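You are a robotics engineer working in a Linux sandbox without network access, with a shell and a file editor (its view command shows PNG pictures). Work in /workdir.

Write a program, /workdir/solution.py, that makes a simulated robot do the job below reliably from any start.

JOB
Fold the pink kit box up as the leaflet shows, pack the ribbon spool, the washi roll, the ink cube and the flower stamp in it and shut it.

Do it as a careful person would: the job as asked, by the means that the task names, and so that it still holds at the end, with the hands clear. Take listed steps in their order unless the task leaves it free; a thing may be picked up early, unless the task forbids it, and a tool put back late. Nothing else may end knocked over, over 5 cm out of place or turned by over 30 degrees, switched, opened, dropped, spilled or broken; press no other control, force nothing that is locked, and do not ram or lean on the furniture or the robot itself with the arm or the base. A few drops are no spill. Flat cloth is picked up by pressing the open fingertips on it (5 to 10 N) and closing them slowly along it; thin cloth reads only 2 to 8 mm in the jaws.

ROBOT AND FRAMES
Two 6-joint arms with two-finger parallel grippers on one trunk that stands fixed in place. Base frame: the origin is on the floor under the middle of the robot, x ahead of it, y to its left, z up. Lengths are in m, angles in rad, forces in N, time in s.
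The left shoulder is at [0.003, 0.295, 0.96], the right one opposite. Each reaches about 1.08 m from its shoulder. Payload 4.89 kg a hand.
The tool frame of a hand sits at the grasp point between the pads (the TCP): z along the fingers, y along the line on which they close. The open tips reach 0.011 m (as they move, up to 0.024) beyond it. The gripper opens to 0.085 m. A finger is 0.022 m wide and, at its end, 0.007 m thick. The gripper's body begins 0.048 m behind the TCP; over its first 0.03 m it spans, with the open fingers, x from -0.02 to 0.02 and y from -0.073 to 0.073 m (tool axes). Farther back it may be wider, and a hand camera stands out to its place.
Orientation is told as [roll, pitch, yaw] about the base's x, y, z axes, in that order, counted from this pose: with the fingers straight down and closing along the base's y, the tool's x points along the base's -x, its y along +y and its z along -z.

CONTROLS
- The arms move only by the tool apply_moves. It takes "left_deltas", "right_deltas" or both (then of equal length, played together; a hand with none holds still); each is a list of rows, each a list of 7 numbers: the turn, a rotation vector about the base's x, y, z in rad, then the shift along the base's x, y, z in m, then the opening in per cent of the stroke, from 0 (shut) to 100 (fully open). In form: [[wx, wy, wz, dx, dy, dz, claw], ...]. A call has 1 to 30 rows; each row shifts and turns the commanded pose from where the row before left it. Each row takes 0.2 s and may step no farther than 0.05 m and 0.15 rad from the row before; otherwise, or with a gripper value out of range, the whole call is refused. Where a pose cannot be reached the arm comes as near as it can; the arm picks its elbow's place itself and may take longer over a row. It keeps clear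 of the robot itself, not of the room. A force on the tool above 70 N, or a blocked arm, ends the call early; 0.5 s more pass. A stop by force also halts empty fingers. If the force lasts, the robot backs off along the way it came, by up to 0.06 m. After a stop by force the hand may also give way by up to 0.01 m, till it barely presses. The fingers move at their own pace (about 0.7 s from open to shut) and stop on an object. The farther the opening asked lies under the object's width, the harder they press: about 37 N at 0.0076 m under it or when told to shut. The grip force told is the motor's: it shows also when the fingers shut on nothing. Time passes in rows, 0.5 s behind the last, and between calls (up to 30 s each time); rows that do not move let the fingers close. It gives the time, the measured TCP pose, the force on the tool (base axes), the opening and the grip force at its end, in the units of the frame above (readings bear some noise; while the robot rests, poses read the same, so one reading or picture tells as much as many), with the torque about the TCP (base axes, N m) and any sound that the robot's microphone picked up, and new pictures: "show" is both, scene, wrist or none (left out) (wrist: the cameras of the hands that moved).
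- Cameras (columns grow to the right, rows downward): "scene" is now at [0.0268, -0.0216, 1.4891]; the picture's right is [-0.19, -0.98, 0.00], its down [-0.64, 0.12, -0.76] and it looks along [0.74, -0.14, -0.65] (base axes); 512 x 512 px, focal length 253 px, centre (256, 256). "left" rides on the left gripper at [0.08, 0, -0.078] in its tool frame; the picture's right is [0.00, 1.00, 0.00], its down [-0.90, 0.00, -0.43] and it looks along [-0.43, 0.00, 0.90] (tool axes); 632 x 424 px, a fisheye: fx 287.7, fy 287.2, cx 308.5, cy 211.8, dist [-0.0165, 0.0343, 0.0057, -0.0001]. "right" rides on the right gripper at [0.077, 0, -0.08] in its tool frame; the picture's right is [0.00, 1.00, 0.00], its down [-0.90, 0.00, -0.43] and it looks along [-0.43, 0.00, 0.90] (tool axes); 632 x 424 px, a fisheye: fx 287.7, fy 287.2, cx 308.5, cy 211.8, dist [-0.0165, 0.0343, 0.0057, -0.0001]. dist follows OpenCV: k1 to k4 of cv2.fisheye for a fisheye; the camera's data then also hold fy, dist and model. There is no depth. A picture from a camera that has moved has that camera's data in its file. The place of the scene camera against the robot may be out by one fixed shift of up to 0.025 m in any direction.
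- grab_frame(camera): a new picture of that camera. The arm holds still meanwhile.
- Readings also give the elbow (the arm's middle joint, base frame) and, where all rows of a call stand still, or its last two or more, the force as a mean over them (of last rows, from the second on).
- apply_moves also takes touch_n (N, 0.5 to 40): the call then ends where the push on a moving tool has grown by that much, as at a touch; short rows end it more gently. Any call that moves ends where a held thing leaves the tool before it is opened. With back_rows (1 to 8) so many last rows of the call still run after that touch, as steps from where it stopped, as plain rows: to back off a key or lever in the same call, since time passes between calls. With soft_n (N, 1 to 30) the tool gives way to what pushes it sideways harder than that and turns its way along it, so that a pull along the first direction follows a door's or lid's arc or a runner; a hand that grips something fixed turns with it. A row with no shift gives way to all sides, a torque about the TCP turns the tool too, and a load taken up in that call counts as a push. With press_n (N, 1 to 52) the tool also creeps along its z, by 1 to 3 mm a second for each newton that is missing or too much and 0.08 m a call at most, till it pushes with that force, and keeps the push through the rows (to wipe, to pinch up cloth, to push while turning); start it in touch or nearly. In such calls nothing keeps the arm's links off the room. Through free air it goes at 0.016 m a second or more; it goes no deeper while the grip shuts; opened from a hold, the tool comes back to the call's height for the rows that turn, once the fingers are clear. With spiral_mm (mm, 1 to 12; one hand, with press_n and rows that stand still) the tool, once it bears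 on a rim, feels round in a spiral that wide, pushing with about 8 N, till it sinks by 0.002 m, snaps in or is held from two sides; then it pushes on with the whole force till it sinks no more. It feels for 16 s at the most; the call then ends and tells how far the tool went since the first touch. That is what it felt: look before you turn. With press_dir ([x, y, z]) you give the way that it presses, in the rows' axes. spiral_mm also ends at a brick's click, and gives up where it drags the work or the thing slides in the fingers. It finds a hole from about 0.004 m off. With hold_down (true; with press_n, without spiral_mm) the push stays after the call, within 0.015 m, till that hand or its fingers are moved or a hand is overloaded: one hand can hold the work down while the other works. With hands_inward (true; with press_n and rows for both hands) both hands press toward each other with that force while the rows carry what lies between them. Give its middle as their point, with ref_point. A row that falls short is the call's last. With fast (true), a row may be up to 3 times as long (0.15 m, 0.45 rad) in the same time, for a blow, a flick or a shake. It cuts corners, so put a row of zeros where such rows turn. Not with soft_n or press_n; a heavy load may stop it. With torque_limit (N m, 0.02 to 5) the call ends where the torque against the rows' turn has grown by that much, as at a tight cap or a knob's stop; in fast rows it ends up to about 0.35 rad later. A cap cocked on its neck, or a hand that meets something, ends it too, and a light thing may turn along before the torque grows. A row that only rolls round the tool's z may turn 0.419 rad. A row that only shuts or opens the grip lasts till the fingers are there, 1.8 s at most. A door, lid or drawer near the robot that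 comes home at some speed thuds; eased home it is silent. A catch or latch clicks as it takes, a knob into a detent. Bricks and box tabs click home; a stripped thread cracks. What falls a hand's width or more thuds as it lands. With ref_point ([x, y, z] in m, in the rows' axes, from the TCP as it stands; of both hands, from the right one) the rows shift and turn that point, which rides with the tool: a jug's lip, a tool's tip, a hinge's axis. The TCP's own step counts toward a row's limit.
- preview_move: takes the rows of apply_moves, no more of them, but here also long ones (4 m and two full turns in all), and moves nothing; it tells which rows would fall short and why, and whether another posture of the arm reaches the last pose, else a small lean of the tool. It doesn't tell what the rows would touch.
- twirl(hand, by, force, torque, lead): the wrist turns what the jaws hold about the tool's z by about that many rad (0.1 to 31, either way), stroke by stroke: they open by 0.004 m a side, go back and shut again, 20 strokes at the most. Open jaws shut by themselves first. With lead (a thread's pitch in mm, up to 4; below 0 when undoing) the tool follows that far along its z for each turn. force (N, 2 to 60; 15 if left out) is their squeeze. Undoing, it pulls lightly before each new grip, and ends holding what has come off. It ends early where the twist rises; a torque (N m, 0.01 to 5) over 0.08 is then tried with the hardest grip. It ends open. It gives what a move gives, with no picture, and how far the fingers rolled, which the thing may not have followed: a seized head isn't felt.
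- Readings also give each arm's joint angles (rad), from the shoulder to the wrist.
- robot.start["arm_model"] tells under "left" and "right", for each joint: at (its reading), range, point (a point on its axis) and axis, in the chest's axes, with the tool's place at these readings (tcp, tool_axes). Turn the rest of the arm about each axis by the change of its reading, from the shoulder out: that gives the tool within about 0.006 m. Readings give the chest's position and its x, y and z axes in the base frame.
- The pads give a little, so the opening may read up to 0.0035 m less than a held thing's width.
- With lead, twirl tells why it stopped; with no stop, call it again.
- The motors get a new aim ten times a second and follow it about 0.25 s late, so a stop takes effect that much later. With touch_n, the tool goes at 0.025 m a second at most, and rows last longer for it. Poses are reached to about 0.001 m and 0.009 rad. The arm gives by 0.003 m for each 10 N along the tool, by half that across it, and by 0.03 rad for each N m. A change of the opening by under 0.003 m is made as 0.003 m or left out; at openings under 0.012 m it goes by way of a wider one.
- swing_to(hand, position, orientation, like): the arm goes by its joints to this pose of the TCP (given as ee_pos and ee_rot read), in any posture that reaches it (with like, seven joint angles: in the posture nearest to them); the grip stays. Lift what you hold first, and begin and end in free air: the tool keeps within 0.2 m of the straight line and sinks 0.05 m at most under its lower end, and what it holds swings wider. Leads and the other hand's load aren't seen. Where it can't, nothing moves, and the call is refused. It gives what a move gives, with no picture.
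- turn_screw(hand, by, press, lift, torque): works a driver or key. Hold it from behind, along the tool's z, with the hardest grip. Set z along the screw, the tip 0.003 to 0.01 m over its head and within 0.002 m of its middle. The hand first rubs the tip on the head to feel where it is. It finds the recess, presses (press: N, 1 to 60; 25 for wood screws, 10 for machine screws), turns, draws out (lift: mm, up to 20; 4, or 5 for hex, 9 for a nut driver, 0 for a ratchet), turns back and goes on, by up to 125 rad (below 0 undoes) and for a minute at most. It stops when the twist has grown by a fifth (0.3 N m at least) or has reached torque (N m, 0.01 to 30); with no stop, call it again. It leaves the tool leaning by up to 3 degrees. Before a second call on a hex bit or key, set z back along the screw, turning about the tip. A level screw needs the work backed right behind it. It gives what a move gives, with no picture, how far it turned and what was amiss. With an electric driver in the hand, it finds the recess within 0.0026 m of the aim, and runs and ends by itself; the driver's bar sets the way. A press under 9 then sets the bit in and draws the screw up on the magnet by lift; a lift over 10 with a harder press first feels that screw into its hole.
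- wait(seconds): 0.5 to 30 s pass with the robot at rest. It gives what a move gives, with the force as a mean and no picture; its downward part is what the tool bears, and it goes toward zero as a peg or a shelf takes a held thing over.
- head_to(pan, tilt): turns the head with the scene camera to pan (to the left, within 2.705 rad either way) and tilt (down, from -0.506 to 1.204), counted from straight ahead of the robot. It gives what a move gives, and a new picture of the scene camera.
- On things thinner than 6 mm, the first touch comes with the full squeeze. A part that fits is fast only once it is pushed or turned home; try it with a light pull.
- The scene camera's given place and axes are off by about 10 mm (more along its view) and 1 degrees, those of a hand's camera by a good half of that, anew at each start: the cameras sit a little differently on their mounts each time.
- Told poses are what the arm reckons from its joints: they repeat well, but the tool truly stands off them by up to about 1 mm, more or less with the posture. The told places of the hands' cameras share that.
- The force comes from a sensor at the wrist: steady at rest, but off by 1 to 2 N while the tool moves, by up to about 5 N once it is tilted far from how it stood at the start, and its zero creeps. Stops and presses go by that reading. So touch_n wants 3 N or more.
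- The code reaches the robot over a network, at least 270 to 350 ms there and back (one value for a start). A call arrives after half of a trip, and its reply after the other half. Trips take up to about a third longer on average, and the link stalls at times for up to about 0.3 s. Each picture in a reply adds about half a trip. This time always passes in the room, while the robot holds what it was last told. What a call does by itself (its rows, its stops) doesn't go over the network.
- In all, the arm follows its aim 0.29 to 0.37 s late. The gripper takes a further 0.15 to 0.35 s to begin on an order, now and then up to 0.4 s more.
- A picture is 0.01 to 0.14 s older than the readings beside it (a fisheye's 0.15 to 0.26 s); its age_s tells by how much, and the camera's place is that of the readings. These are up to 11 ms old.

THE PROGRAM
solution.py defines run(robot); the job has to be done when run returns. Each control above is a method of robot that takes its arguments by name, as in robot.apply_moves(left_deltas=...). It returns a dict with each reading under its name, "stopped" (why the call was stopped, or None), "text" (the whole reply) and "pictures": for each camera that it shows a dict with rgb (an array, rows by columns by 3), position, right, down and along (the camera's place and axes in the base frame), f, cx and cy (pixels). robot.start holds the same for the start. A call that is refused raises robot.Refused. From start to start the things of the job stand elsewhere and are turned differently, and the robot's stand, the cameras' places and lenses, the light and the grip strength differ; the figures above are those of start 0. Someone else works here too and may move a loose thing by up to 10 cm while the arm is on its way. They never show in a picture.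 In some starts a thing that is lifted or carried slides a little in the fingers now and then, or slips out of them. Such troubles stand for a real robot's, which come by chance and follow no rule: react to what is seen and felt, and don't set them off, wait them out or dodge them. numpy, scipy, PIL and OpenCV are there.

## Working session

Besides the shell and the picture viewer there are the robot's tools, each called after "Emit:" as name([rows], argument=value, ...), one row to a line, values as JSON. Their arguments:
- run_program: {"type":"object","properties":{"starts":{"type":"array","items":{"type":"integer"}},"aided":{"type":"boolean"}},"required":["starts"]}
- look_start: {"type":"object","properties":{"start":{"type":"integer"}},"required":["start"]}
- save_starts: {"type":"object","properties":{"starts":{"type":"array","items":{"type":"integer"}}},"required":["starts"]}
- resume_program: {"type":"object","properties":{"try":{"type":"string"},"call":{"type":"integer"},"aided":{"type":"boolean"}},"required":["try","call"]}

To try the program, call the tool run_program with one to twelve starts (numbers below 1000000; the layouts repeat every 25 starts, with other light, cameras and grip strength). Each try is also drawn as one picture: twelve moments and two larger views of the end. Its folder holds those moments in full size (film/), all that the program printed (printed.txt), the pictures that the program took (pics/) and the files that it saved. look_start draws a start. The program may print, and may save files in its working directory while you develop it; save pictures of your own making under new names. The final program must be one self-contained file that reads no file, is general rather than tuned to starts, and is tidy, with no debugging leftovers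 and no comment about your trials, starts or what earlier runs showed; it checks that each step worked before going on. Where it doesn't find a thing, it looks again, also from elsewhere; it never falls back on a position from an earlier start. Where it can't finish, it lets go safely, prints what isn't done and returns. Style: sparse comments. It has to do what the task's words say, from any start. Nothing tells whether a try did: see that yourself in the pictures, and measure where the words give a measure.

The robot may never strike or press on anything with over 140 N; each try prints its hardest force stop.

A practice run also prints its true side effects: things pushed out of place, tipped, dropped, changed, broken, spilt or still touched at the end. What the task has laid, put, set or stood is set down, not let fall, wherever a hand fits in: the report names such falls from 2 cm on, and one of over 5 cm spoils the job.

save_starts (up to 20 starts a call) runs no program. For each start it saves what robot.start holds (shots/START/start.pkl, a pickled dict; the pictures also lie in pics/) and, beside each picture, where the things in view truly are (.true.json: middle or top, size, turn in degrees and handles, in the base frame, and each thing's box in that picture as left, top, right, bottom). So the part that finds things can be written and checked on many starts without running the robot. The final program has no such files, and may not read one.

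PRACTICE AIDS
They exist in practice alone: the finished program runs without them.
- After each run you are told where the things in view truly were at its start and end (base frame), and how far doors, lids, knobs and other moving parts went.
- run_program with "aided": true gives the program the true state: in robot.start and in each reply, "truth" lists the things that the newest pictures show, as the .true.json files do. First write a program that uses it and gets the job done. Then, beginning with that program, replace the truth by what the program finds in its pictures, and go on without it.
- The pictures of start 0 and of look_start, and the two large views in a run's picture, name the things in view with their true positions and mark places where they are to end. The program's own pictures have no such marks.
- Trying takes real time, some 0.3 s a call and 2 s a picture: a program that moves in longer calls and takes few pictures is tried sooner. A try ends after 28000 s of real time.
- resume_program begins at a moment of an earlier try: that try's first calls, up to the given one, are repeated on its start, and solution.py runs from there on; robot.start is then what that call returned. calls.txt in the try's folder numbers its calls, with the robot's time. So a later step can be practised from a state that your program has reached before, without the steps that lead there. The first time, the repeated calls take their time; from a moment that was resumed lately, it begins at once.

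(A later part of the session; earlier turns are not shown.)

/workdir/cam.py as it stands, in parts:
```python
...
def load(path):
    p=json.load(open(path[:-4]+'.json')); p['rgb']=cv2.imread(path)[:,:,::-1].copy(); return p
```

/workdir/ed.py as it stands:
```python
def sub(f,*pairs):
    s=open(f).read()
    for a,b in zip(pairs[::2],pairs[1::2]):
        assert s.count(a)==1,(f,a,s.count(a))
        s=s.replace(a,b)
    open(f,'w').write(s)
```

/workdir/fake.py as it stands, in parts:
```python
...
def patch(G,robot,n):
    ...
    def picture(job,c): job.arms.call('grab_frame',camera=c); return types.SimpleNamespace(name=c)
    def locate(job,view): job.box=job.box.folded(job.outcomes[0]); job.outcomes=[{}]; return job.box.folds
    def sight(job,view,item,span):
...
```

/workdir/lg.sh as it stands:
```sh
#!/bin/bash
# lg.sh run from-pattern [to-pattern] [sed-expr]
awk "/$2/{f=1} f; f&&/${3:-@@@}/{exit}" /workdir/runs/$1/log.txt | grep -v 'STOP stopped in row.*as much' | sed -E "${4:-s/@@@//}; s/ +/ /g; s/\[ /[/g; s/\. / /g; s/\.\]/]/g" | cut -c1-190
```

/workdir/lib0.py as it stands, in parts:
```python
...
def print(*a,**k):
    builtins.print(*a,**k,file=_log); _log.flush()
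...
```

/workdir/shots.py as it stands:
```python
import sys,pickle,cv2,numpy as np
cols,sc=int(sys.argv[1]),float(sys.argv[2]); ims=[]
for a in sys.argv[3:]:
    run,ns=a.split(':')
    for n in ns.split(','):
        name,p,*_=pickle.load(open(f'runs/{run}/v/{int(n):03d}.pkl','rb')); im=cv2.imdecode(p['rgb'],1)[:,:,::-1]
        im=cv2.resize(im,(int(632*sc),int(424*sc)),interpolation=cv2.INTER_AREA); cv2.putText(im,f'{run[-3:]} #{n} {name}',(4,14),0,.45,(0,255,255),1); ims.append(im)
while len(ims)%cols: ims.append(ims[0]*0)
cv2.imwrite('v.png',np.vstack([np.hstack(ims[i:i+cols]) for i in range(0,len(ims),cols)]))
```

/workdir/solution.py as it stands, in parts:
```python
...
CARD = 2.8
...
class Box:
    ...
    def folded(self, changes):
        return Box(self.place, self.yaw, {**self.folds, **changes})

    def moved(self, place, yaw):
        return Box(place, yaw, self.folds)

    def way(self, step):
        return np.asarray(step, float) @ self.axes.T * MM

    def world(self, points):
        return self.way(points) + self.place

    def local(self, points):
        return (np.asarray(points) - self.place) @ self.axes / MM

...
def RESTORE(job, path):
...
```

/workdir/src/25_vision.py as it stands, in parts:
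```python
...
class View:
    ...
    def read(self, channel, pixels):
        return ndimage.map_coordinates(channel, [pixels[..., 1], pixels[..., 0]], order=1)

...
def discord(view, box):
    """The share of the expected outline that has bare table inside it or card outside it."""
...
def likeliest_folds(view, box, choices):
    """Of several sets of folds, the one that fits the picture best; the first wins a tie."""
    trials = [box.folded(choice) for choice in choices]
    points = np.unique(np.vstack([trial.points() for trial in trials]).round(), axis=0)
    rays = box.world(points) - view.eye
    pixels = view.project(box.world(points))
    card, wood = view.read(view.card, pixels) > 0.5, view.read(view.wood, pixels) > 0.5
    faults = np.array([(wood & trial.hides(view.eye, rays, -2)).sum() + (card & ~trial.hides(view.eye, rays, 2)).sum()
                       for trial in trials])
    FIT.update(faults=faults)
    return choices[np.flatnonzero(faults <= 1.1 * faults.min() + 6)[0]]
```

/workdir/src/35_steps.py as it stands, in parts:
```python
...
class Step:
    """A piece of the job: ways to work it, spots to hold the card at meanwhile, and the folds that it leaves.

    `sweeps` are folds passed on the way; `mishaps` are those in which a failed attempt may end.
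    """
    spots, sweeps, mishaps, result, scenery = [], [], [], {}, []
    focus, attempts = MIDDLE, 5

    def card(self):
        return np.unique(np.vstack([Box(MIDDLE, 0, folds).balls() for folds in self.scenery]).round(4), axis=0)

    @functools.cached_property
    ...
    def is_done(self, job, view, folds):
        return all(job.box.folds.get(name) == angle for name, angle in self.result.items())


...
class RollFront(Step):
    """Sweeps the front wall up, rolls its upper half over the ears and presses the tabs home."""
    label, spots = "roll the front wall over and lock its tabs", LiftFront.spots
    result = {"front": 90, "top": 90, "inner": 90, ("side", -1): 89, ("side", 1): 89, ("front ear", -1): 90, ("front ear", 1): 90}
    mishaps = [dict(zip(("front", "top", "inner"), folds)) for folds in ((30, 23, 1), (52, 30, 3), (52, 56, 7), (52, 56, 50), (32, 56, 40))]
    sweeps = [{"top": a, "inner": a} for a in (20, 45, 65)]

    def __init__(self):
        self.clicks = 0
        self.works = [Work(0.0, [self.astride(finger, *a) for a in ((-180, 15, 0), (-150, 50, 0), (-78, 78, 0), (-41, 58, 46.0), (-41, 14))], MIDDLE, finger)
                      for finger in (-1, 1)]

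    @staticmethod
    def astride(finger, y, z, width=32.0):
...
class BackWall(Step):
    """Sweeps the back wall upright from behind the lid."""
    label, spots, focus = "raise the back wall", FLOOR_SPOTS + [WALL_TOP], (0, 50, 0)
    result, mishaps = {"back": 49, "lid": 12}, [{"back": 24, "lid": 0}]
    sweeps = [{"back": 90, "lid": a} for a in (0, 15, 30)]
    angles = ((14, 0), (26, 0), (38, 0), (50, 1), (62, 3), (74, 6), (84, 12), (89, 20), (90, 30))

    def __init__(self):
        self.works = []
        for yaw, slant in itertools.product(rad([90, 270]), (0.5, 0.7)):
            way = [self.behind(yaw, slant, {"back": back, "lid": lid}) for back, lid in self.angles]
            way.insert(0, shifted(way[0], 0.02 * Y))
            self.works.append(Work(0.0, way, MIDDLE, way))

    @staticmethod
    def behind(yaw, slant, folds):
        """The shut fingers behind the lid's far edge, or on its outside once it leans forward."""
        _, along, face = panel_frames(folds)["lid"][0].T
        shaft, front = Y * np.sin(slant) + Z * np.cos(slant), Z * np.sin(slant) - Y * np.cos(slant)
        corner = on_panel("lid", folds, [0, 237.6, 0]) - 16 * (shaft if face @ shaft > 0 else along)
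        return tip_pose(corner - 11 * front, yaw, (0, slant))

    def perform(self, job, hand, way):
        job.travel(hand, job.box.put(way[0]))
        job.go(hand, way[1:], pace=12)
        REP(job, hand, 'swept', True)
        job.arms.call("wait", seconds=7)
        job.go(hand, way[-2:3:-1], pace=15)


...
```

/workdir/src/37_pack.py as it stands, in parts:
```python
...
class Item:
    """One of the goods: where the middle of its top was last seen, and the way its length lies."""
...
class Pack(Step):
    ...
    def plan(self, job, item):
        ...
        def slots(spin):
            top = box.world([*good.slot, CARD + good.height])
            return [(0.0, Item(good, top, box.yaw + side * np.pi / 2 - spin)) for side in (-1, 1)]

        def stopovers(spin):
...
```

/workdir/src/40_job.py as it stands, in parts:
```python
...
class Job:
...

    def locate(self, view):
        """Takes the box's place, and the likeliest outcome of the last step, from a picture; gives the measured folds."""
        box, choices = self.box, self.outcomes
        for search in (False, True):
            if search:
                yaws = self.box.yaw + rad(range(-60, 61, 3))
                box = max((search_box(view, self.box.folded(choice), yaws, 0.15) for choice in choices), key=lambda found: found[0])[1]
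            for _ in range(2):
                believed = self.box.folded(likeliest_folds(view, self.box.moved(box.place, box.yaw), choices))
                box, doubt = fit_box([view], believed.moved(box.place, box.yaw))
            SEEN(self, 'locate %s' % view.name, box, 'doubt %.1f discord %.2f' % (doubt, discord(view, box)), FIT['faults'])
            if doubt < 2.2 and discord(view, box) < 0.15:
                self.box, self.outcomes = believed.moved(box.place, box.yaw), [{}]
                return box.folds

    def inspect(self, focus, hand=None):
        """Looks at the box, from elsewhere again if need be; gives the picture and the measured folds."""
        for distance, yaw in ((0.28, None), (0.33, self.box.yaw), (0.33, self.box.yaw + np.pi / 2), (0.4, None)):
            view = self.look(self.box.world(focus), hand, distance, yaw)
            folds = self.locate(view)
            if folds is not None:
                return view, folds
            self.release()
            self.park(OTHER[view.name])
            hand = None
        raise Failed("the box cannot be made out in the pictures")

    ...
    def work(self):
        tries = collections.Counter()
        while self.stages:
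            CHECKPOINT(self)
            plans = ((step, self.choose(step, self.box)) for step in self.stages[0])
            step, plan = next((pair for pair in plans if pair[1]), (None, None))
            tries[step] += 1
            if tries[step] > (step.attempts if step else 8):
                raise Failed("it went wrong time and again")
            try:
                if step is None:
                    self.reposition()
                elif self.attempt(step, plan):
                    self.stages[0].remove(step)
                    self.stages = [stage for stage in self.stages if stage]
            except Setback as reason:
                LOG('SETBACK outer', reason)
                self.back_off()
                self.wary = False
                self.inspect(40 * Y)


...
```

```bash
cd /workdir && ./lg.sh 031_start250 'pack the goods' | grep -v '^CK' | cut -c1-150 | sed -E 's/ fit .*//' | head -120
```

```text
== t718 pack the goods left 0.02 None
 #258 item ribbo 0.96 [360 -353 24] err[-0.8 -1.1] 43 tilt0
 #258 item ribbo 0.96 [360 -353 24] err[-0.8 -1.1] 43 tilt0
 #258 item washi 0.96 [330 -422 20] err[-0.9 -0.6] 43 tilt0
 not seen ink cube 0.16
 not seen flower stamp 0.4
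pack ribbon spool right 1.05 0.0 [-25 -22 23]
 #260 item ribbo 0.99 [360 -353 24] err[-0.6 -0.7] 43 tilt0
 #262 t732 r at ribbon spool 0.0 tcp[359 -352 28] e[-0.8 0.2 -1.2] F[-0.9 -0.1 0.7] w56.3/0 | 
 #263 t734 r grip tcp[359 -352 28] e[-0.8 0.3 -1 ] F[-0.8 -0.2 1.2] w41.6/18 | 
 #268 t748 r down -0.9 tcp[-25 -22 27] e[0 0 0] F[-0.1 -0.3 0.3] w41.6/18 | 
 #272 locate left [0.724 -0.004] -23.2 err[1.2 0.4] -0.2 z-0.1 doubt 1.6 discord 0.00 [7] n111
 #272 item ribbo 0.96 [-23 -22 23] err[0.7 0.2] 42 tilt0
== t758 pack the goods left 0.02 None
 #274 item washi 0.93 [335 -422 20] err[-0.4 -1.2] 43 tilt0
 #274 item washi 0.93 [335 -422 20] err[-0.4 -1.2] 43 tilt0
 #274 item ink c 0.85 [284 -321 24] err[-0.8 -2 ] 0 tilt0
 #274 item flowe 0.72 [256 -388 24] err[-0.4 -1.4] 0 tilt0
pack washi roll right 1.05 0.2 [-25 26 19]
 #276 item washi 0.96 [334 -422 20] err[-0.9 -0.7] 43 tilt0
 #278 t771 r at washi roll 0.0 tcp[334 -419 31] e[-0.3 -0.4 -0.1] F[0.4 -0.2 1.1] w56.3/0 | 
 #279 t773 r grip tcp[334 -419 31] e[-0.3 -0.4 0.1] F[0.2 -0.2 0.9] w40.7/19 | 
 #284 t787 r down 0.1 tcp[-25 30 30] e[0 0 0] F[-0.6 0.2 1.4] w40.7/19 | 
 #288 locate left [0.724 -0.004] -23.3 err[0.8 0.2] -0.3 z-0.1 doubt 1.6 discord 0.00 [8] n109
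 #288 item ribbo 0.96 [-22 -22 23] err[0.5 0.1] 42 tilt0
 #288 item washi 0.93 [-24 28 19] err[0.6 -0.4] 44 tilt0
== t797 pack the goods left 0.02 None
 #290 item ink c 0.69 [285 -318 24] err[-0.3 -0.1] 0 tilt0
 #290 item ink c 0.69 [285 -318 24] err[-0.3 -0.1] 0 tilt0
 #290 item flowe 0.79 [258 -386 24] err[0.5 -1.1] 0 tilt0
pack ink cube right 0.0 0.0 [39 -165 20]
 #292 item ink c 0.88 [285 -319 24] err[-1 -1.2] 0 tilt0
 #294 t813 r at ink cube 0.0 tcp[285 -319 30] e[0.5 0.5 -0.3] F[-0.6 -0.2 0.6] w48.0/0 | 
 #295 t815 r grip tcp[285 -319 30] e[0.5 0.6 -0.3] F[-0.3 -0.3 0.5] w34.1/17 | 
 #299 t825 r down -0.2 tcp[39 -165 26] e[0 0 0] F[-0.6 -0.2 1 ] w34.1/17 | 
 #302 locate left [0.724 -0.004] -23.3 err[1.1 0.1] -0.3 z-0.1 doubt 1.6 discord 0.00 [5] n111
 #302 item ribbo 0.96 [-23 -22 23] err[0.5 0.1] 42 tilt0
 #302 item washi 0.92 [-24 28 19] err[0.6 -0.4] 44 tilt0
== t829 pack the goods left 0.02 None
 #304 item ink c 0.81 [40 -165 20] err[-1.1 -0.8] 1 tilt0
 #304 item ink c 0.81 [40 -165 20] err[-1.1 -0.8] 1 tilt0
pack ink cube left 0.0 0.0 [39 -165 20]
 #307 item ink c 0.89 [40 -164 20] err[-0.2 -0.2] 1 tilt0
 #309 t847 l at ink cube 0.0 tcp[41 -164 26] e[0.7 -0 -0.4] F[0.7 -0.2 0.5] w47.5/0 | 
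 #310 t849 l grip tcp[41 -164 26] e[0.7 -0 -0.3] F[0.7 0.1 0.2] w34.1/17 | 
 #314 t856 l down 3.2 tcp[40 -165 30] e[0 0 0] F[0.1 -0.6 1 ] w34.1/17 | 
 #317 locate left [0.723 -0.004] -23.3 err[0.5 -0.2] -0.3 z-0.1 doubt 1.6 discord 0.02 [12] n93
 #317 item ribbo 0.94 [-22 -22 23] err[0.5 0.1] 42 tilt0
 #317 item washi 0.94 [-23 27 19] err[0.6 -1 ] 44 tilt0
== t862 pack the goods left 0.02 None
 #319 item ink c 0.82 [40 -163 20] err[0.1 0.9] 1 tilt0
 #319 item ink c 0.82 [40 -163 20] err[0.1 0.9] 1 tilt0
pack ink cube left 0.0 0.0 [39 -165 20]
 #321 item ink c 0.89 [40 -164 20] err[0.1 -0.1] -1 tilt0
 #323 t877 l at ink cube 0.0 tcp[40 -164 26] e[0.2 0.4 -0.1] F[0.9 -0.4 0.3] w48.0/0 | 
 #324 t879 l grip tcp[40 -164 27] e[0.2 0.5 0.2] F[0.9 -0.3 0.2] w34.1/18 | 
 #328 t887 l down 0.2 tcp[39 -165 27] e[0 0 0] F[0.3 -0.4 1.3] w34.1/17 | 
 #331 locate left [0.724 -0.004] -23.2 err[0.9 -0.1] -0.2 z-0.1 doubt 1.6 discord 0.01 [10] n92
 #331 item ribbo 0.94 [-22 -22 23] err[0.5 0.1] 42 tilt0
 #331 item washi 0.95 [-24 27 19] err[0.6 -1 ] 44 tilt0
== t893 pack the goods left 0.02 None
 #333 item ink c 0.86 [39 -166 20] err[0.8 -0.1] 1 tilt0
 #333 item ink c 0.86 [39 -166 20] err[0.7 -0.2] -1 tilt0
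pack ink cube left 1.57 0.0 [39 -165 20]
 #335 item ink c 0.89 [38 -165 20] err[0.6 0.7] 1 tilt0
 #337 t912 l at ink cube 0.0 tcp[38 -165 26] e[-0.3 0.2 -0.6] F[0.4 -0.2 1 ] w48.0/0 | 
 #338 t914 l grip tcp[38 -165 26] e[-0.3 0.2 -0.6] F[0.4 -0.5 1 ] w34.1/16 | 
 #342 t922 l down -0.7 tcp[39 -166 26] e[0 0 0] F[0.9 -0.3 0.6] w34.1/17 | 
 #345 locate left [0.724 -0.005] -23.3 err[1.2 -0.6] -0.3 z-0.1 doubt 1.5 discord 0.00 [3] n116
 #345 item ribbo 0.94 [-23 -22 23] err[0.5 0.1] 42 tilt0
 #345 item washi 0.93 [-25 29 19] err[0.6 -0 ] 44 tilt0
== t928 pack the goods left 0.02 None
 #347 item ink c 0.89 [39 -165 20] err[1.3 1.2] 1 tilt0
 #347 item ink c 0.89 [39 -165 20] err[1.3 1.2] 1 tilt0
pack ink cube left 0.0 0.0 [39 -165 20]
 #349 item ink c 0.88 [39 -166 20] err[0.7 -0.1] 1 tilt0
 #351 t946 l at ink cube 0.0 tcp[39 -166 26] e[0 0.1 -0.1] F[0.1 0.1 -0.6] w48.4/0 | 
 #352 t949 l grip tcp[39 -166 26] e[-0.1 0.1 -0.1] F[0.4 0.2 -0.2] w34.1/17 | 
 #356 t957 l down 0.0 tcp[39 -166 26] e[0 0 0] F[0.8 -0.2 0.9] w34.1/17 | 
 #359 locate left [0.724 -0.004] -23.2 err[0.8 0.1] -0.2 z-0.1 doubt 1.7 discord 0.02 [10] n93
 #359 item ribbo 0.95 [-22 -22 23] err[0.5 0.1] 42 tilt0
 #359 item washi 0.95 [-24 27 19] err[0.7 -0.9] 44 tilt0
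== t962 pack the goods left 0.02 None
 #361 item ink c 0.85 [40 -166 20] err[0.6 -0.8] 1 tilt0
 #361 item ink c 0.85 [40 -167 20] err[0.6 -0.9] -1 tilt0
pack ink cube left 0.0 0.0 [39 -165 20]
 #363 item ink c 0.88 [40 -167 20] err[0.5 -0.9] 1 tilt0
 #365 t976 l at ink cube 0.0 tcp[40 -166 26] e[-0.1 0.2 0 ] F[0.9 0.2 -0.2] w48.0/0 | 
 #366 t979 l grip tcp[40 -166 26] e[-0.1 0.3 0 ] F[0.8 -0.4 -0.2] w34.3/17 | 
 #370 t987 l down -0.2 tcp[40 -165 26] e[0 0 0] F[0.8 -0.5 0.8] w34.1/17 | 
 #373 locate left [0.724 -0.004] -23.3 err[0.7 0.5] -0.3 z-0.1 doubt 1.6 discord 0.02 [12] n95
 #373 item ribbo 0.94 [-22 -22 23] err[1 0.6] 42 tilt0
 #373 item washi 0.96 [-24 27 19] err[0.9 -0.7] 44 tilt0
== t992 pack the goods left 0.02 None
 #375 item ink c 0.86 [40 -166 20] err[-0.1 0.2] -1 tilt0
 #375 item ink c 0.86 [40 -166 20] err[-0.1 0.2] -1 tilt0
pack ink cube left 0.0 0.0 [39 -165 20]
 #377 item ink c 0.89 [40 -166 20] err[0.2 -0.2] -1 tilt0
 #379 t1006 l at ink cube 0.0 tcp[40 -166 27] e[0.2 0.3 0.4] F[0.5 0.4 0.1] w48.0/0 | 
 #380 t1009 l grip tcp[40 -166 27] e[0.2 0.3 0.6] F[0.5 0.3 0.1] w34.1/17 | 
 #384 t1016 l down 0.6 tcp[39 -165 27] e[0 0 0] F[1.2 -0.3 0.4] w34.1/17 | 
 #387 locate left [0.724 -0.004] -23.2 err[1.3 0.1] -0.2 z-0.1 doubt 1.6 discord 0.02 [10] n88
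 #387 item ribbo 0.95 [-22 -22 23] err[0.8 0.1] 42 tilt0
 #387 item washi 0.95 [-24 27 19] err[0.9 -0.7] 44 tilt0
== t1022 pack the goods left 0.02 None
 #389 item ink c 0.86 [39 -165 20] err[-0.1 -0 ] 1 tilt0
 #389 item ink c 0.86 [39 -165 20] err[-0.1 -0 ] 1 tilt0
pack ink cube right 0.0 0.0 [163 -49 20]
 #392 item ink c 0.88 [38 -167 20] err[-1.7 -1.4] -1 tilt0
 #394 t1041 r at ink cube 0.0 tcp[38 -167 27] e[0.1 -0.1 0.5] F[-0.7 -0.2 0.4] w48.4/0 | 
 #395 t1043 r grip tcp[38 -167 27] e[0.1 -0.2 0.7] F[-0.7 -0.2 0.7] w34.1/17 | 
 #399 t1052 r down 0.6 tcp[163 -50 27] e[0 0 0] F[-0.5 -0 1.2] w34.1/17 | 
 #402 locate left [0.724 -0.004] -23.2 err[1.1 -0 ] -0.2 z-0.1 doubt 1.5 discord 0.02 [11] n98
 #402 item ribbo 0.94 [-22 -22 23] err[0.8 0.1] 42 tilt0
 #402 item washi 0.96 [-24 28 19] err[1.2 -0.5] 44 tilt0
== t1059 pack the goods left 0.02 None
 #404 item ink c 0.85 [164 -49 20] err[-1.1 -1.1] 1 tilt0
 #404 item ink c 0.85 [164 -49 20] err[-1.1 -1.1] 1 tilt0
pack ink cube right 3.14 0.0 [39 -166 20]
 #406 item ink c 0.88 [162 -48 20] err[-2.1 0.1] -1 tilt0
```

```bash
cd /workdir && python3 shots.py 3 0.7 031_start257:116,131,153,201,208,238
```

```text
(no output)
```

View /workdir/v.png

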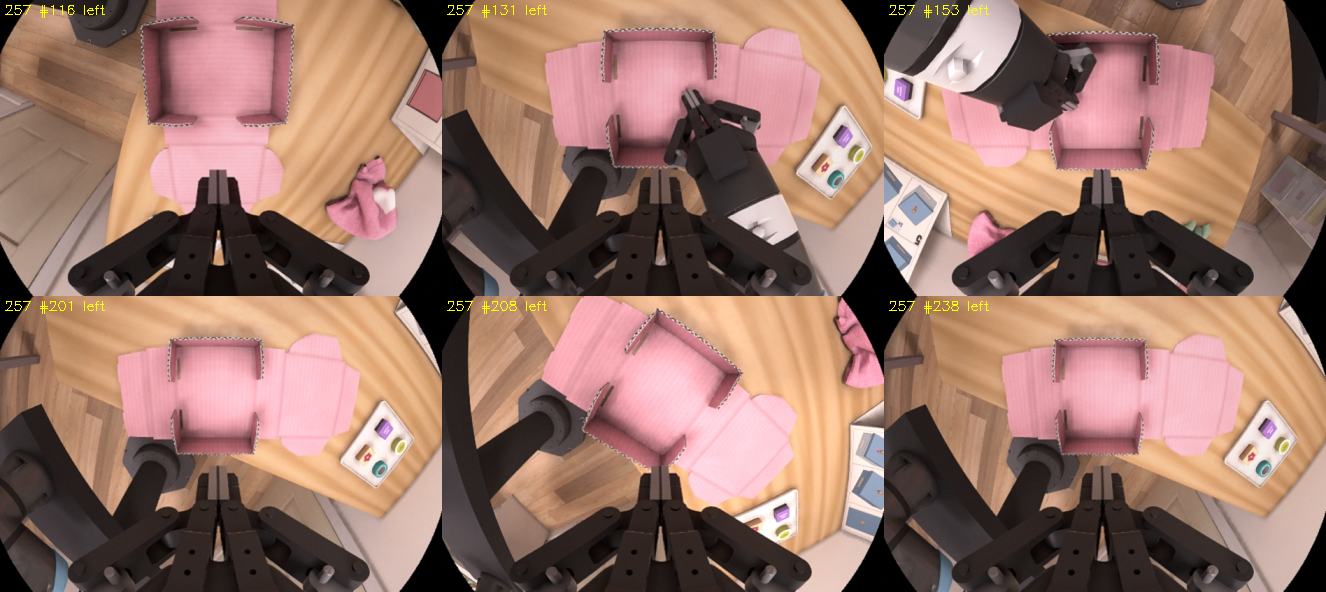

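```bash
cd /workdir && cat > /tmp/ties.py <<'E'
import re,glob,collections,sys
out=collections.defaultdict(list)
for f in sorted(glob.glob('runs/%s_*/log.txt'%sys.argv[1])):
    step=None
    for l in open(f):
        m=re.match(r'== t\d+ (.*?) (left|right) ',l)
        if m: step=m.group(1)
        m=re.search(r'locate.*discord \S+ \[([\d\s]+)\]',l)
        if m and step:
            v=list(map(int,m.group(1).split()))
            if len(v)>1:
                s=sorted(v); out[step].append((s[1]-1.1*s[0]-6,f[5:17][-3:],v))
for k,v in out.items():
    v.sort(); print(k,len(v),' '.join('%s:%s'%(b,c) for a,b,c in v[:5]))
E
python3 /tmp/ties.py 031; grep -h -c SETBACK runs/031_*/log.txt | tr '\n' ' '; grep -h SETBACK runs/031_*/log.txt | sort | uniq -c; for d in runs/031_*; do echo -n "$d "; grep -c 'lift the front wall' $d/log.txt; done | tr '\n' ' '; grep -h END runs/031_*/log.txt
```

```text
stand a side up 30 257:[3, 112, 164, 139] 251:[0, 121, 172, 144] 250:[0, 134, 183, 157] 262:[1, 143, 191, 147] 274:[0, 148, 193, 146]
turn a front ear in 28 257:[2, 29, 4] 251:[0, 26, 2] 254:[0, 26, 2] 274:[0, 26, 2] 265:[0, 29, 3]
turn a back ear in 24 265:[4, 4, 4] 250:[5, 31, 6] 261:[0, 28, 4] 262:[0, 26, 4] 268:[3, 32, 8]
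lift the front wall 14 257:[6, 4] 265:[26, 2] 268:[29, 3] 254:[2, 47] 250:[2, 50]
roll the front wall over and lock its tabs 20 257:[901, 0, 45, 363, 363, 174] 257:[828, 49, 99, 387, 380, 242] 257:[903, 0, 46, 364, 364, 175] 257:[852, 49, 101, 391, 379, 244] 257:[852, 49, 101, 391, 379, 244]
fold a wing of the lid 23 259:[91, 5, 7, 10] 274:[1, 32, 47, 34] 261:[0, 47, 61, 49] 262:[0, 53, 70, 55] 262:[0, 63, 80, 65]
fold the lid's flap 13 262:[1, 44, 72, 45] 269:[0, 43, 73, 45] 265:[1, 57, 74, 45] 261:[2, 53, 77, 49] 274:[1, 60, 76, 49]
lift the lid off the table 11 265:[3, 152] 250:[14, 169] 274:[0, 155] 268:[0, 156] 261:[0, 160]
raise the back wall 31 254:[11, 127] 265:[5, 133] 265:[5, 133] 274:[3, 131] 274:[3, 131]
tuck the flap in and shut the lid 10 265:[27, 1470, 1665, 1514, 945, 96, 62] 259:[31, 1475, 1670, 1523, 994, 104, 67] 274:[2, 1439, 1636, 1500, 928, 61, 36] 261:[26, 1455, 1651, 1525, 1004, 100, 63] 268:[36, 1469, 1667, 1532, 1003, 101, 74]
2 0 1 1 2 0 0 0 1 2 1 1       8 SETBACK the box has been moved
      1 SETBACK the flower stamp did not stay in the fingers
      1 SETBACK the inner wall does not go down
      1 SETBACK the ribbon spool did not stay in the fingers
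runs/031_start250 1 runs/031_start251 1 runs/031_start254 1 runs/031_start257 1 runs/031_start259 1 runs/031_start261 1 runs/031_start262 1 runs/031_start264 1 runs/031_start265 2 runs/031_start268 2 runs/031_start269 1 runs/031_start274 1 END t1189 calls 461 cpu 122 left 2 | bk=46 fr=89 in=89 Lbe=87 Lfe=90 Lw=90 Ls=89 lid=12 flap=74 Rbe=86 Rfe=90 Rw=89 Rs=89 top=90
END t911 calls 333 cpu 79 left 0 | bk=87 fr=89 in=90 Lbe=89 Lfe=90 Lw=90 Ls=90 lid=92 flap=87 Rbe=89 Rfe=90 Rw=90 Rs=90 top=90
END t883 calls 322 cpu 76 left 0 | bk=87 fr=89 in=89 Lbe=89 Lfe=90 Lw=90 Ls=90 lid=92 flap=87 Rbe=89 Rfe=90 Rw=92 Rs=90 top=90
END t649 calls 240 cpu 54 left 8 | in=-1 Lbe=86 Lfe=87 Ls=79 Rbe=87 Rfe=86 Rs=82 top=3
END t934 calls 345 cpu 73 left 0 | bk=87 fr=89 in=89 Lbe=89 Lfe=90 Lw=90 Ls=90 lid=93 flap=87 Rbe=90 Rfe=90 Rw=89 Rs=90 top=90
END t905 calls 318 cpu 74 left 0 | bk=87 fr=89 in=89 Lbe=89 Lfe=90 Lw=89 Ls=90 lid=92 flap=87 Rbe=89 Rfe=90 Rw=91 Rs=90 top=90
END t831 calls 306 cpu 68 left 0 | bk=87 fr=89 in=88 Lbe=90 Lfe=90 Lw=89 Ls=90 lid=92 flap=87 Rbe=89 Rfe=90 Rw=89 Rs=90 top=91
END t870 calls 313 cpu 70 left 0 | bk=87 fr=89 in=89 Lbe=89 Lfe=90 Lw=90 Ls=90 lid=92 flap=88 Rbe=90 Rfe=90 Rw=89 Rs=90 top=90
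END t998 calls 370 cpu 73 left 0 | bk=87 fr=89 in=89 Lbe=89 Lfe=90 Lw=90 Ls=90 lid=92 flap=87 Rbe=89 Rfe=90 Rw=90 Rs=90 top=90
END t953 calls 350 cpu 73 left 0 | bk=87 fr=89 in=89 Lbe=89 Lfe=90 Lw=90 Ls=90 lid=92 flap=87 Rbe=90 Rfe=90 Rw=89 Rs=89 top=90
END t917 calls 328 cpu 67 left 0 | bk=87 fr=89 in=88 Lbe=89 Lfe=90 Lw=90 Ls=90 lid=92 flap=87 Rbe=89 Rfe=90 Rw=90 Rs=90 top=91
END t896 calls 327 cpu 80 left 0 | bk=87 fr=89 in=89 Lbe=89 Lfe=90 Lw=90 Ls=90 lid=92 flap=88 Rbe=89 Rfe=90 Rw=91 Rs=89 top=90
```

```bash
cd /workdir && for s in 265 274 254; do ./lg.sh 031_start$s 'raise the back' 'pack the' | grep -E 'locate' | sed -E 's/Ls=.*Rw=[0-9]+ flap=[0-9]+ //; s/true.*//' | cut -c1-200; done; grep -h -B1 -A3 'did not stay' runs/031_*/log.txt | sed -E 's/ +/ /g' | cut -c1-140;  grep -h -B6 'does not go down' runs/031_*/log.txt | sed -E 's/ +/ /g' | cut -c1-200; grep -h -B1 'has been moved' runs/031_*/log.txt | grep confirm | cut -c1-140
```

```text
 #276 locate left [0.69 0 ] -12.2 err[-1.9 0.9] -0.2 z-0.6 doubt 2.3 discord 0.02 [5 133] n52 fit back=48
 #276 locate left [0.69 0 ] -12.2 err[-2 0.9] -0.2 z-0.6 doubt 2.3 discord 0.02 [5 133] n52 fit back=48 l
 #280 locate left [0.692 -0.003] -11.4 err[0.5 -1.7] 0.6 z-0.6 doubt 1.3 discord 0.00 [35 220] n244 fit b
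 #219 locate left [0.689 -0.01 ] -14.7 err[-2 2.1] -0.7 z0.4 doubt 4.1 discord 0.34 [3 131] n31 fit back=
 #219 locate left [0.689 -0.01 ] -14.7 err[-2 2.1] -0.7 z0.4 doubt 4.1 discord 0.34 [3 131] n31 fit back=
 #223 locate left [0.69 -0.015] -13.4 err[-0.2 -2.4] 0.6 z0.4 doubt 1.3 discord 0.00 [11 241] n241 fit ba
 #235 locate left [0.688 0.254] 18.7 err[0.2 0.3] -0.3 z-0.0 doubt 2.0 discord 0.00 [11 127] n57 fit back
 #251 t702 r grip tcp[ 298. -317. 31.] e[-0.4 -0.7 -0.2] F[-0.1 -0.4 0.2] w36.8/0 | 
SETBACK the ribbon spool did not stay in the fingers
 #255 locate left [ 0.724 -0.099] -17.3 err[ 1.8 -0.4] 0.7 z-1.3 doubt 1.3 discord 0.00 [7] n118 fit Ls=89 Rs=90 Lfe=90 Rfe=90 Lbe=86 Rbe=86
CK 255
== t709 pack the goods left 0.02 None
--
 #279 t787 r grip tcp[ 114. -426. 30.] e[ 0.2 0.3 -0.4] F[ 0.4 1.1 -0.6] w24.7/0 | 
SETBACK the flower stamp did not stay in the fingers
 #283 locate left [ 0.69 -0.014] -13.7 err[-0.8 -1.4] 0.3 z0.4 doubt 1.4 discord 0.01 [16] n110 fit Ls=89 Rs=90 Lfe=90 Rfe=90 Lbe=86 Rbe=86 
 #283 item ribbo 0.93 [-27. -23. 23.] err[-1.2 -0.8] -19 tilt0
 #283 item washi 0.85 [-27. 24. 19.] err[-1.6 -1.7] -19 tilt0
 #157 locate right [0.693 0.001] -11.6 err[1. 0.3] 0.4 z-0.6 doubt 0.8 discord 0.01 [ 0 67] n162 fit Ls=82 Rs=80 Lfe=86 Rfe=85 Lbe=86 Rbe=86 front=32 top=23 inner=1 | true fr=37 Lbe=87 Lfe=87 Ls=82 Rb
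CK 157
== t469 roll the front wall over and lock its tabs right 0.0082 ((0, 25, 2.8), array([ 1.05, 0.55, -0.7 ]))
 #165 t490 r open tcp[ 0. -63. 82.] e[0.4 0.5 2.4] F[ 1.4 -0.4 3.6] w46.4/0 | fr=94 in=9 Lbe=87 Lfe=111 Ls=79 Rbe=87 Rfe=111 Rs=79 top=58 box [-1. -0. 2.] -0 t0
 #167 t493 r astride tcp[ 1. -61. 66.] e[0.5 3.2 7.7] F[-0.7 5.6 13.5] w49.2/5 | fr=90 in=12 Lbe=87 Lfe=106 Ls=92 Rbe=87 Rfe=106 Rs=92 top=89 box [-1. -0. 2.] -0 t0
 #170 t498 r jam tcp[ 1. -53. 64.] e[0. 0. 0.] F[-2.1 -5. 4.6] w38.4/11 | fr=88 in=14 Lbe=87 Lfe=102 Ls=92 Rbe=87 Rfe=102 Rs=92 top=91 box [-1. -0. 2.] -0 t0
SETBACK the inner wall does not go down
  #32 confirm right [ 0.781 -0.09 ] -39.5 err[-0.1  1.3] 0.5 z-0.1 doubt 3.9 apart 0.9 discord 0.36 n85
  #207 confirm right [ 0.722 -0.001] -23.9 err[-0.2  0.3] 0.1 z-0.1 doubt 3.8 apart 0.9 discord 0.39 n44
  #159 confirm right [0.69  0.261] 19.7 err[-1.  1.] -0.3 z-0.0 doubt 0.9 apart 4.9 discord 0.00 n114
  #204 confirm right [0.533 0.416] -109.0 err[0.5 1.1] 1.0 z-0.5 doubt 1.5 apart 1.7 discord 0.38 n64
  #227 confirm right [ 0.722 -0.097] -17.5 err[-1.6  0.5] 0.5 z-1.3 doubt 0.4 apart 5.5 discord 0.10 n201
  #32 confirm left [ 0.833 -0.022] 35.1 err[-0.3  0.2] 0.1 z0.4 doubt 2.3 apart 0.2 discord 0.38 n59
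  #65 confirm left [0.742 0.011] -12.2 err[-0.7  0.5] -0.2 z0.4 doubt 2.0 apart 0.7 discord 0.47 n18
  #49 confirm left [0.772 0.018] -28.6 err[ 4.  -3.6] -0.6 z-0.0 doubt 2.0 apart 6.1 discord 0.37 n92
```

```bash
cd /workdir && grep -E 'slipped|left the tool|did not stay|has been moved|came down|thud' runs/02[5-9]_*/log.txt runs/031_*/log.txt | grep -v 'box has' | sed -E 's/ +/ /g; s/runs.//; s/.log.txt//' | cut -c1-170; grep -h ' open tcp' runs/031_*/log.txt | grep -v 'in=-[12] .*top=3 ' | sed -E 's/.*e\[/e[/; s/ +/ /g; s/box.*//'; grep -h 'item.*tilt' runs/0[23]*/log.txt | grep -vE 'tilt[0-4]$' | head
```

```text
025_start200: #121 STOP stopped in row 6 (left hand): the held thing left the tool; the commanded pose is now the measured one
025_start214: #132 STOP stopped in row 3 (right hand): the held thing left the tool; the commanded pose is now the measured one
026_start201: #244 STOP stopped in row 14 (right hand): the held thing left the tool; the commanded pose is now the measured one
026_start201:SETBACK stopped in row 14 (right hand): the held thing left the tool; the commanded pose is now the measured one
026_start202: #108 STOP stopped in row 8 (left hand): the held thing left the tool; the commanded pose is now the measured one
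026_start203: #133 STOP stopped in row 3 (right hand): the held thing left the tool; the commanded pose is now the measured one
026_start203: #135 STOP stopped in row 3 (right hand): the held thing left the tool; the commanded pose is now the measured one
026_start203:SETBACK the washi roll did not stay in the fingers
026_start206: #157 STOP stopped in row 7 (right hand): the held thing left the tool; the commanded pose is now the measured one
026_start206: #172 STOP stopped in row 9 (right hand): the held thing left the tool; the commanded pose is now the measured one
026_start208: #133 STOP stopped in row 3 (left hand): the held thing left the tool; the commanded pose is now the measured one
026_start208: #135 STOP stopped in row 3 (left hand): the held thing left the tool; the commanded pose is now the measured one
026_start210:SETBACK the washi roll did not stay in the fingers
026_start213: #75 STOP stopped in row 6 (left hand): the held thing left the tool; the commanded pose is now the measured one
026_start213: #136 STOP stopped in row 3 (left hand): the held thing left the tool; the commanded pose is now the measured one
026_start215: #178 STOP stopped in row 7 (left hand): the held thing left the tool; the commanded pose is now the measured one
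026_start215: #179 STOP stopped in row 2 (left hand): the held thing left the tool; the commanded pose is now the measured one
026_start217: #100 STOP stopped in row 7 (right hand): the held thing left the tool; the commanded pose is now the measured one
026_start217: #144 STOP stopped in row 3 (right hand): the held thing left the tool; the commanded pose is now the measured one
026_start223: #133 STOP stopped in row 3 (right hand): the held thing left the tool; the commanded pose is now the measured one
029_start216: #140 STOP stopped in row 3 (right hand): the held thing left the tool; the commanded pose is now the measured one
029_start220:SETBACK the washi roll did not stay in the fingers
029_start221: #141 STOP stopped in row 3 (right hand): the held thing left the tool; the commanded pose is now the measured one
029_start221: #143 STOP stopped in row 3 (right hand): the held thing left the tool; the commanded pose is now the measured one
029_start222:SETBACK the ink cube did not stay in the fingers
029_start232: #155 STOP stopped in row 3 (left hand): the held thing left the tool; the commanded pose is now the measured one
029_start240: #165 STOP stopped in row 3 (left hand): the held thing left the tool; the commanded pose is now the measured one
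029_start240: #166 STOP stopped in row 1 (left hand): the held thing left the tool; the commanded pose is now the measured one
029_start240: #168 STOP stopped in row 3 (left hand): the held thing left the tool; the commanded pose is now the measured one
031_start250: #125 STOP stopped in row 8 (left hand): the held thing left the tool; the commanded pose is now the measured one
031_start251: #111 STOP stopped in row 6 (right hand): the held thing left the tool; the commanded pose is now the measured one
031_start259: #80 STOP stopped in row 7 (right hand): the held thing left the tool; the commanded pose is now the measured one
031_start259:SETBACK the ribbon spool did not stay in the fingers
031_start269: #140 STOP stopped in row 3 (right hand): the held thing left the tool; the commanded pose is now the measured one
031_start274:SETBACK the flower stamp did not stay in the fingers
e[-0.3 0.6 2.1] F[-2.4 -0.8 4.4] w46.4/0 | fr=91 in=17 Lbe=87 Lfe=99 Ls=83 Rbe=85 Rfe=99 Rs=83 top=57 
e[-0.1 0.5 1.6] F[0.7 0.2 4.3] w47.3/1 | fr=91 in=14 Lbe=86 Lfe=99 Ls=83 Rbe=85 Rfe=99 Rs=83 top=57 
e[0.2 0.6 1.6] F[-2.3 0.2 4.3] w46.8/0 | fr=91 in=20 Lbe=86 Lfe=99 Ls=83 Rbe=87 Rfe=99 Rs=83 top=55 
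e[-0.4 -0. 1.6] F[0.7 0.2 4.4] w46.8/0 | fr=91 in=21 Lbe=87 Lfe=98 Ls=82 Rbe=87 Rfe=99 Rs=82 top=53 
e[0.3 0.6 1.2] F[-0.2 -0.5 3. ] w46.3/1 | fr=91 in=9 Lbe=90 Lfe=99 Ls=85 Rbe=86 Rfe=99 Rs=85 top=67 
e[1.1 0.3 1.9] F[ 0.8 -0.2 4.3] w46.7/0 | fr=91 in=19 Lbe=86 Lfe=98 Ls=83 Rbe=86 Rfe=99 Rs=83 top=55 
e[-0.2 0.9 2. ] F[-1.2 -0.3 3.6] w47.1/0 | fr=91 in=15 Lbe=86 Lfe=99 Ls=83 Rbe=86 Rfe=99 Rs=83 top=58 
e[0.4 0.5 2.4] F[ 1.4 -0.4 3.6] w46.4/0 | fr=94 in=9 Lbe=87 Lfe=111 Ls=79 Rbe=87 Rfe=111 Rs=79 top=58 
e[ 0.9 -0.4 -0. ] F[-0.4 -0.5 1.9] w46.0/0 | fr=84 in=6 Lbe=87 Lfe=94 Ls=86 Rbe=87 Rfe=94 Rs=86 top=80 
e[0. 0.3 1.3] F[ 0.9 -0.1 4. ] w46.4/0 | fr=93 in=10 Lbe=86 Lfe=109 Ls=81 Rbe=86 Rfe=108 Rs=81 top=61 
e[0.4 0.8 2. ] F[ 0.6 -1.4 3.5] w47.3/0 | fr=91 in=10 Lbe=87 Lfe=99 Ls=83 Rbe=87 Rfe=99 Rs=83 top=59 
e[0.1 0.2 1.6] F[ 1.3 -0.3 2.4] w45.6/0 | fr=91 in=8 Lbe=88 Lfe=99 Ls=84 Rbe=84 Rfe=99 Rs=84 top=65 
```

```bash
cd /workdir && ./lg.sh 026_start201 '#238' '#275' | sed -E 's/ fit .*//' | cut -c1-150 | head -30; ./lg.sh 031_start265 'does not go down' 'fold a wing' | cut -c1-200; ./lg.sh 031_start274 'pack flower' 'tuck the' | sed -E 's/ fit .*//' | cut -c1-150 | head -24; sed -n '1,12p' runs/031_start274/calls.txt
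```

```text
 #238 item ribbo 0.98 [339 -460 24] err[-0.2 -1 ] -18 tilt0
 #240 t690 r at ribbon spool 0.0 tcp[339 -457 31] e[0.5 0.1 -0.5] F[0.2 0.2 -0.2] w56.5/0 | 
 #241 t692 r grip tcp[338 -457 31] e[0.4 0 -0.6] F[-0.1 0.1 0 ] w42.0/20 | 
 #244 STOP stopped in row 14 (right hand): the held thing left the tool; the commanded pose is now the measured one
SETBACK stopped in row 14 (right hand): the held thing left the tool; the commanded pose is now the measured one
 #248 locate left [0.673 -0.003] -24.0 err[0.6 -0.4] 0.0 z-0.2 doubt 1.6 discord 0.01 [1] n96
CK 248
== t710 pack the goods left 0.02 None
 not seen ribbon spool 0.0
 not seen ribbon spool 0.0
 #254 item ribbo 0.92 [92 -151 20] err[0.8 -1.9] 10 tilt0
 #256 item ribbo 0.94 [91 -151 20] err[0.3 -1.4] 10 tilt0
pack ribbon spool left 1.05 0.0 [-25 -22 23]
 #258 item ribbo 0.98 [90 -149 20] err[0.3 0.1] 10 tilt0
 #260 t732 l at ribbon spool 0.0 tcp[91 -149 25] e[0.4 0.4 -0.2] F[0.4 -0.4 -0.2] w55.5/0 | 
 #261 t735 l grip tcp[91 -149 25] e[0.4 0.4 -0.3] F[0.5 -0.6 0 ] w42.0/19 | 
 #265 t744 l down -0.6 tcp[-24 -21 28] e[0 0 0] F[0.4 1.3 0.3] w42.0/19 | 
 #268 locate left [0.674 -0.003] -23.9 err[0.8 -0.5] 0.1 z-0.2 doubt 1.7 discord 0.01 [21] n63
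 #268 item ribbo 0.93 [-24 -23 23] err[1.1 -1.1] 10 tilt0
CK 268
== t750 pack the goods left 0.02 None
 #270 item washi 0.9 [283 -507 20] err[0.8 0.2] -18 tilt0
 #270 item washi 0.9 [282 -507 20] err[0.3 0.2] -18 tilt0
 #270 item ink c 0.84 [289 -397 24] err[-0.5 -4.7] -29 tilt0
 #270 item flowe 0.77 [230 -439 24] err[-0.1 0.6] -1 tilt0
pack washi roll right 2.09 0.4 [-25 26 19]
 #273 item washi 0.91 [284 -508 20] err[0.8 -1.3] -18 tilt0
 #275 t768 r at washi roll 0.0 tcp[277 -504 31] e[0.1 -0.1 -0.5] F[0.3 0.3 -0.4] w56.5/0 | 
SETBACK the inner wall does not go down
 #174 locate right [0.695 0.002] -11.1 err[2.3 1.5] 0.9 z-0.6 doubt 1.1 discord 0.05 [634 192 165 147 146 10] n134 fit Ls=81 Rs=82 Lfe=85 Rfe=86 Lbe=87 Rbe=86 front=34 top=57 inner=40 | true
CK 174
== t505 roll the front wall over and lock its tabs right 0.0032 ((0, 25, 2.8), array([1.05, 0.55, -0.7 ]))
 #178 confirm left [0.693 -0 ] -11.7 err[0.7 -1 ] 0.3 z-0.6 doubt 1.1 apart 4.0 discord 0.15 n50
 #180 t526 l hold tcp[2 31 27] e[0 0 0] F[-0.5 -3.3 28.3] w0.0/19 | 
 #181 confirm left [0.692 -0 ] -11.8 err[0.7 -0.9] 0.2 z-0.6 doubt 1.0 apart 4.2 discord 0.16 n39
 #190 t552 r open tcp[1 -64 80] e[0.9 -0.4 -0 ] F[-0.4 -0.5 1.9] w46.0/0 | fr=84 in=6 Lbe=87 Lfe=94 Ls=86 Rbe=87 Rfe=94 Rs=86 top=80 box [-2 -2 2] -1 t0
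 #192 t554 r astride tcp[1 -63 62] e[1.2 0.8 4.4] F[-0.6 1.3 8 ] w47.3/2 | fr=85 in=26 Lbe=87 Lfe=92 Ls=91 Rbe=87 Rfe=92 Rs=91 top=90 box [-2 -2 2] -1 t0
 #194 t559 r down tcp[1 -54 28] e[0.7 -0.1 0.3] F[0.6 2.8 1.5] w33.1/2 | 
 #199 t567 r pinch tcp[1 -65 29] e[1 -1.5 -0.2] F[0.9 -0 0.5] w9.2/20 | fr=90 in=109 Lbe=87 Lfe=90 Ls=88 Rbe=87 Rfe=90 Rs=88 top=71 box [-2 -2 2] -1 t0
 #201 TXT heard: click, click
 #201 t574 r pressed tcp[1 -63 75] e[0.9 0.8 15.3] F[-6.4 -2.1 30.2] w0.0/14 | 
 #204 locate right [0.692 0 ] -11.7 err[0.4 -0.5] 0.3 z-0.6 doubt 1.2 discord 0.02 [2 710 729 417 415 674] n114 fit Ls=90 Rs=90 Lfe=90 Rfe=90 Lbe=86 Rbe=86 front=89 top=90 inner=90 | true fr
CK 204
== t578 fold a wing of the lid left 0.0071 ((30, 130, 2.8), array([4.71, 0.55, 3.14]))
pack flower stamp right 3.14 0.0 [28 24 23]
 #276 item flowe 0.8 [114 -426 24] err[1.7 -0.2] 0 tilt0
 #278 t785 r at flower stamp 0.0 tcp[114 -426 31] e[0.2 0.4 -0.2] F[0.3 1.1 -0.7] w44.1/0 | 
 #279 t787 r grip tcp[114 -426 30] e[0.2 0.3 -0.4] F[0.4 1.1 -0.6] w24.7/0 | 
SETBACK the flower stamp did not stay in the fingers
 #283 locate left [0.69 -0.014] -13.7 err[-0.8 -1.4] 0.3 z0.4 doubt 1.4 discord 0.01 [16] n110
 #283 item ribbo 0.93 [-27 -23 23] err[-1.2 -0.8] -19 tilt0
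 #283 item washi 0.85 [-27 24 19] err[-1.6 -1.7] -19 tilt0
 #283 item ink c 0.9 [28 -21 23] err[-1.1 -0.6] 0 tilt0
CK 283
== t794 pack the goods left 0.02 None
 #285 item flowe 0.75 [158 -377 24] err[0.6 1.1] -1 tilt0
 #287 item flowe 0.74 [159 -378 24] err[1.5 0.3] -1 tilt0
pack flower stamp right 0.0 0.0 [28 24 23]
 #289 item flowe 0.79 [157 -378 24] err[-0.5 0.3] -1 tilt0
 #291 t814 r at flower stamp 0.0 tcp[156 -378 30] e[-0.6 -0.2 -0.4] F[-0.1 0.8 -0.3] w43.7/0 | 
 #292 t817 r grip tcp[156 -378 31] e[-0.5 -0.3 -0.2] F[-0 0.6 -0.1] w30.0/22 | 
 #297 t830 r down -0.6 tcp[29 24 29] e[0 0 0] F[-0 0.5 -0.1] w30.0/21 | 
 #301 locate left [0.69 -0.013] -13.8 err[-1.3 -0.6] 0.2 z0.4 doubt 1.6 discord 0.01 [28] n107
 #301 item ribbo 0.93 [-27 -23 23] err[-1.2 0 ] -19 tilt0
 #301 item washi 0.88 [-26 24 19] err[-1.2 -1 ] -19 tilt0
 #301 item ink c 0.9 [29 -21 23] err[-0.8 0.1] 0 tilt0
 #301 item flowe 0.78 [27 21 23] err[-2.1 -1.6] 0 tilt0
CK 301
1 0.3 s grab_frame
2 3.0 s apply_moves
3 8.0 s apply_moves
4 8.4 s grab_frame
5 12.9 s apply_moves
6 13.3 s grab_frame
7 17.6 s apply_moves
8 17.9 s grab_frame
9 22.1 s apply_moves
10 22.5 s grab_frame
11 25.7 s apply_moves
12 29.8 s apply_moves
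```

```bash
cd /workdir && cat > /tmp/e.py <<'E'
from ed import sub
sub('src/37_pack.py', '''            top = box.world([*good.slot, CARD + good.height])
            return [(0.0, Item(good, top, box.yaw + side * np.pi / 2 - spin)) for side in (-1, 1)]
''','''            top, outward = box.world([*good.slot, CARD + good.height]), box.way(np.sign(good.slot[0]) * X)
            return [(0.0005 * step, Item(good, top + step * outward, box.yaw + side * np.pi / 2 - spin))
                    for side in (-1, 1) for step in (0, 3, 6, 9)]
''')
sub('src/25_vision.py','''"""Of several sets of folds, the one that fits the picture best; the first wins a tie."""''','''"""Of several sets of folds, those that fit the picture about as well as the best."""''',
'''    return choices[np.flatnonzero(faults <= 1.1 * faults.min() + 6)[0]]''','''    return [choice for choice, count in zip(choices, faults) if count <= 1.1 * faults.min() + 6]''')
sub('src/40_job.py','''    def locate(self, view):''','''    def locate(self, view, strict):''',
'''                believed = self.box.folded(likeliest_folds(view, self.box.moved(box.place, box.yaw), choices))
''','''                likely = likeliest_folds(view, self.box.moved(box.place, box.yaw), choices)
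                believed = self.box.folded(likely[0])
''',
'''            if doubt < 2.2 and discord(view, box) < 0.15:
''','''            if doubt < 2.2 and discord(view, box) < 0.15:
                if strict and len(likely) > 1 and likely[:2] == choices[:2]:
                    return None
''',
'''            folds = self.locate(view)
''','''            folds = self.locate(view, strict=distance < 0.4)
''',
'''        tries = collections.Counter()
''','''        tries, last = collections.Counter(), Step()
''',
'''                    self.stages = [stage for stage in self.stages if stage]
''','''                    self.stages, last = [stage for stage in self.stages if stage], step
                elif last.is_undone(self):
                    self.stages.insert(0, [last])
                    last = Step()
''')
sub('src/35_steps.py','''`mishaps` are those in which a failed attempt may end.''','''`mishaps` are those in which a failed attempt may end, the unfolded first.''',
'''        return all(job.box.folds.get(name) == angle for name, angle in self.result.items())
''','''        return self.result.items() <= job.box.folds.items()

    def is_undone(self, job):
        return any(mishap.items() <= job.box.folds.items() for mishap in self.mishaps[:1])
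''',
'''    mishaps = [dict(zip(("front", "top", "inner"), folds)) for folds in ((30, 23, 1), (52, 30, 3), (52, 56, 7), (52, 56, 50), (32, 56, 40))]''',
'''    mishaps = [dict(zip(("front", "top", "inner"), folds))
               for folds in ((0, 0, 0), (30, 23, 1), (52, 30, 3), (52, 56, 7), (52, 56, 50), (32, 56, 40))]''',
'''[{"back": 24, "lid": 0}]''','''[{"back": 24, "lid": 0}, {"back": 0, "lid": 0}]''')
sub('fake.py','def locate(job,view):','def locate(job,view,strict):')
E
python3 /tmp/e.py 2>&1 || PYTHONPATH=. python3 /tmp/e.py; grep -n "folds" src/35_steps.py src/37_pack.py | grep is_done; ./mk.sh none
cat > /tmp/rs.py <<'E'
import sys,os,pickle,types,numpy as np
os.makedirs('/tmp/x_start0',exist_ok=True); os.chdir('/tmp/x_start0')
G={}; exec(compile(open('/workdir/solution.py').read(),'solution.py','exec'),G); globals().update(G)
def restored(path):
    r=types.SimpleNamespace(start=pickle.load(open('/workdir/shots/0/start.pkl','rb')))
    job=Job(r); RESTORE(job,'/workdir/runs/'+path); return job
E
cat > /tmp/p.py <<'E'
exec(open('/tmp/rs.py').read())
import time
job=restored('031_start250/ck_288.pkl'); P=job.stages[0][0]
for it in job.items[2:]:
    t=time.time(); h,spin,lean,goal=P.plan(job,it); print(h,spin,lean,job.box.local(goal.top).round(),time.time()-t); it.top,it.yaw=goal.top,goal.yaw
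E
python3 /tmp/p.py
```

```text
src/35_steps.py:100:    def is_done(self, job, view, folds):
src/35_steps.py:230:    def is_done(self, job, view, folds):
src/35_steps.py:231:        return self.clicks > 0 and super().is_done(job, view, folds)
src/37_pack.py:131:    def is_done(self, job, view, folds):
right 3.141592653589793 0.0 [ 34. -23.  23.] 0.36812806129455566
right 0.0 0.0 [31. 24. 23.] 0.19904446601867676
```

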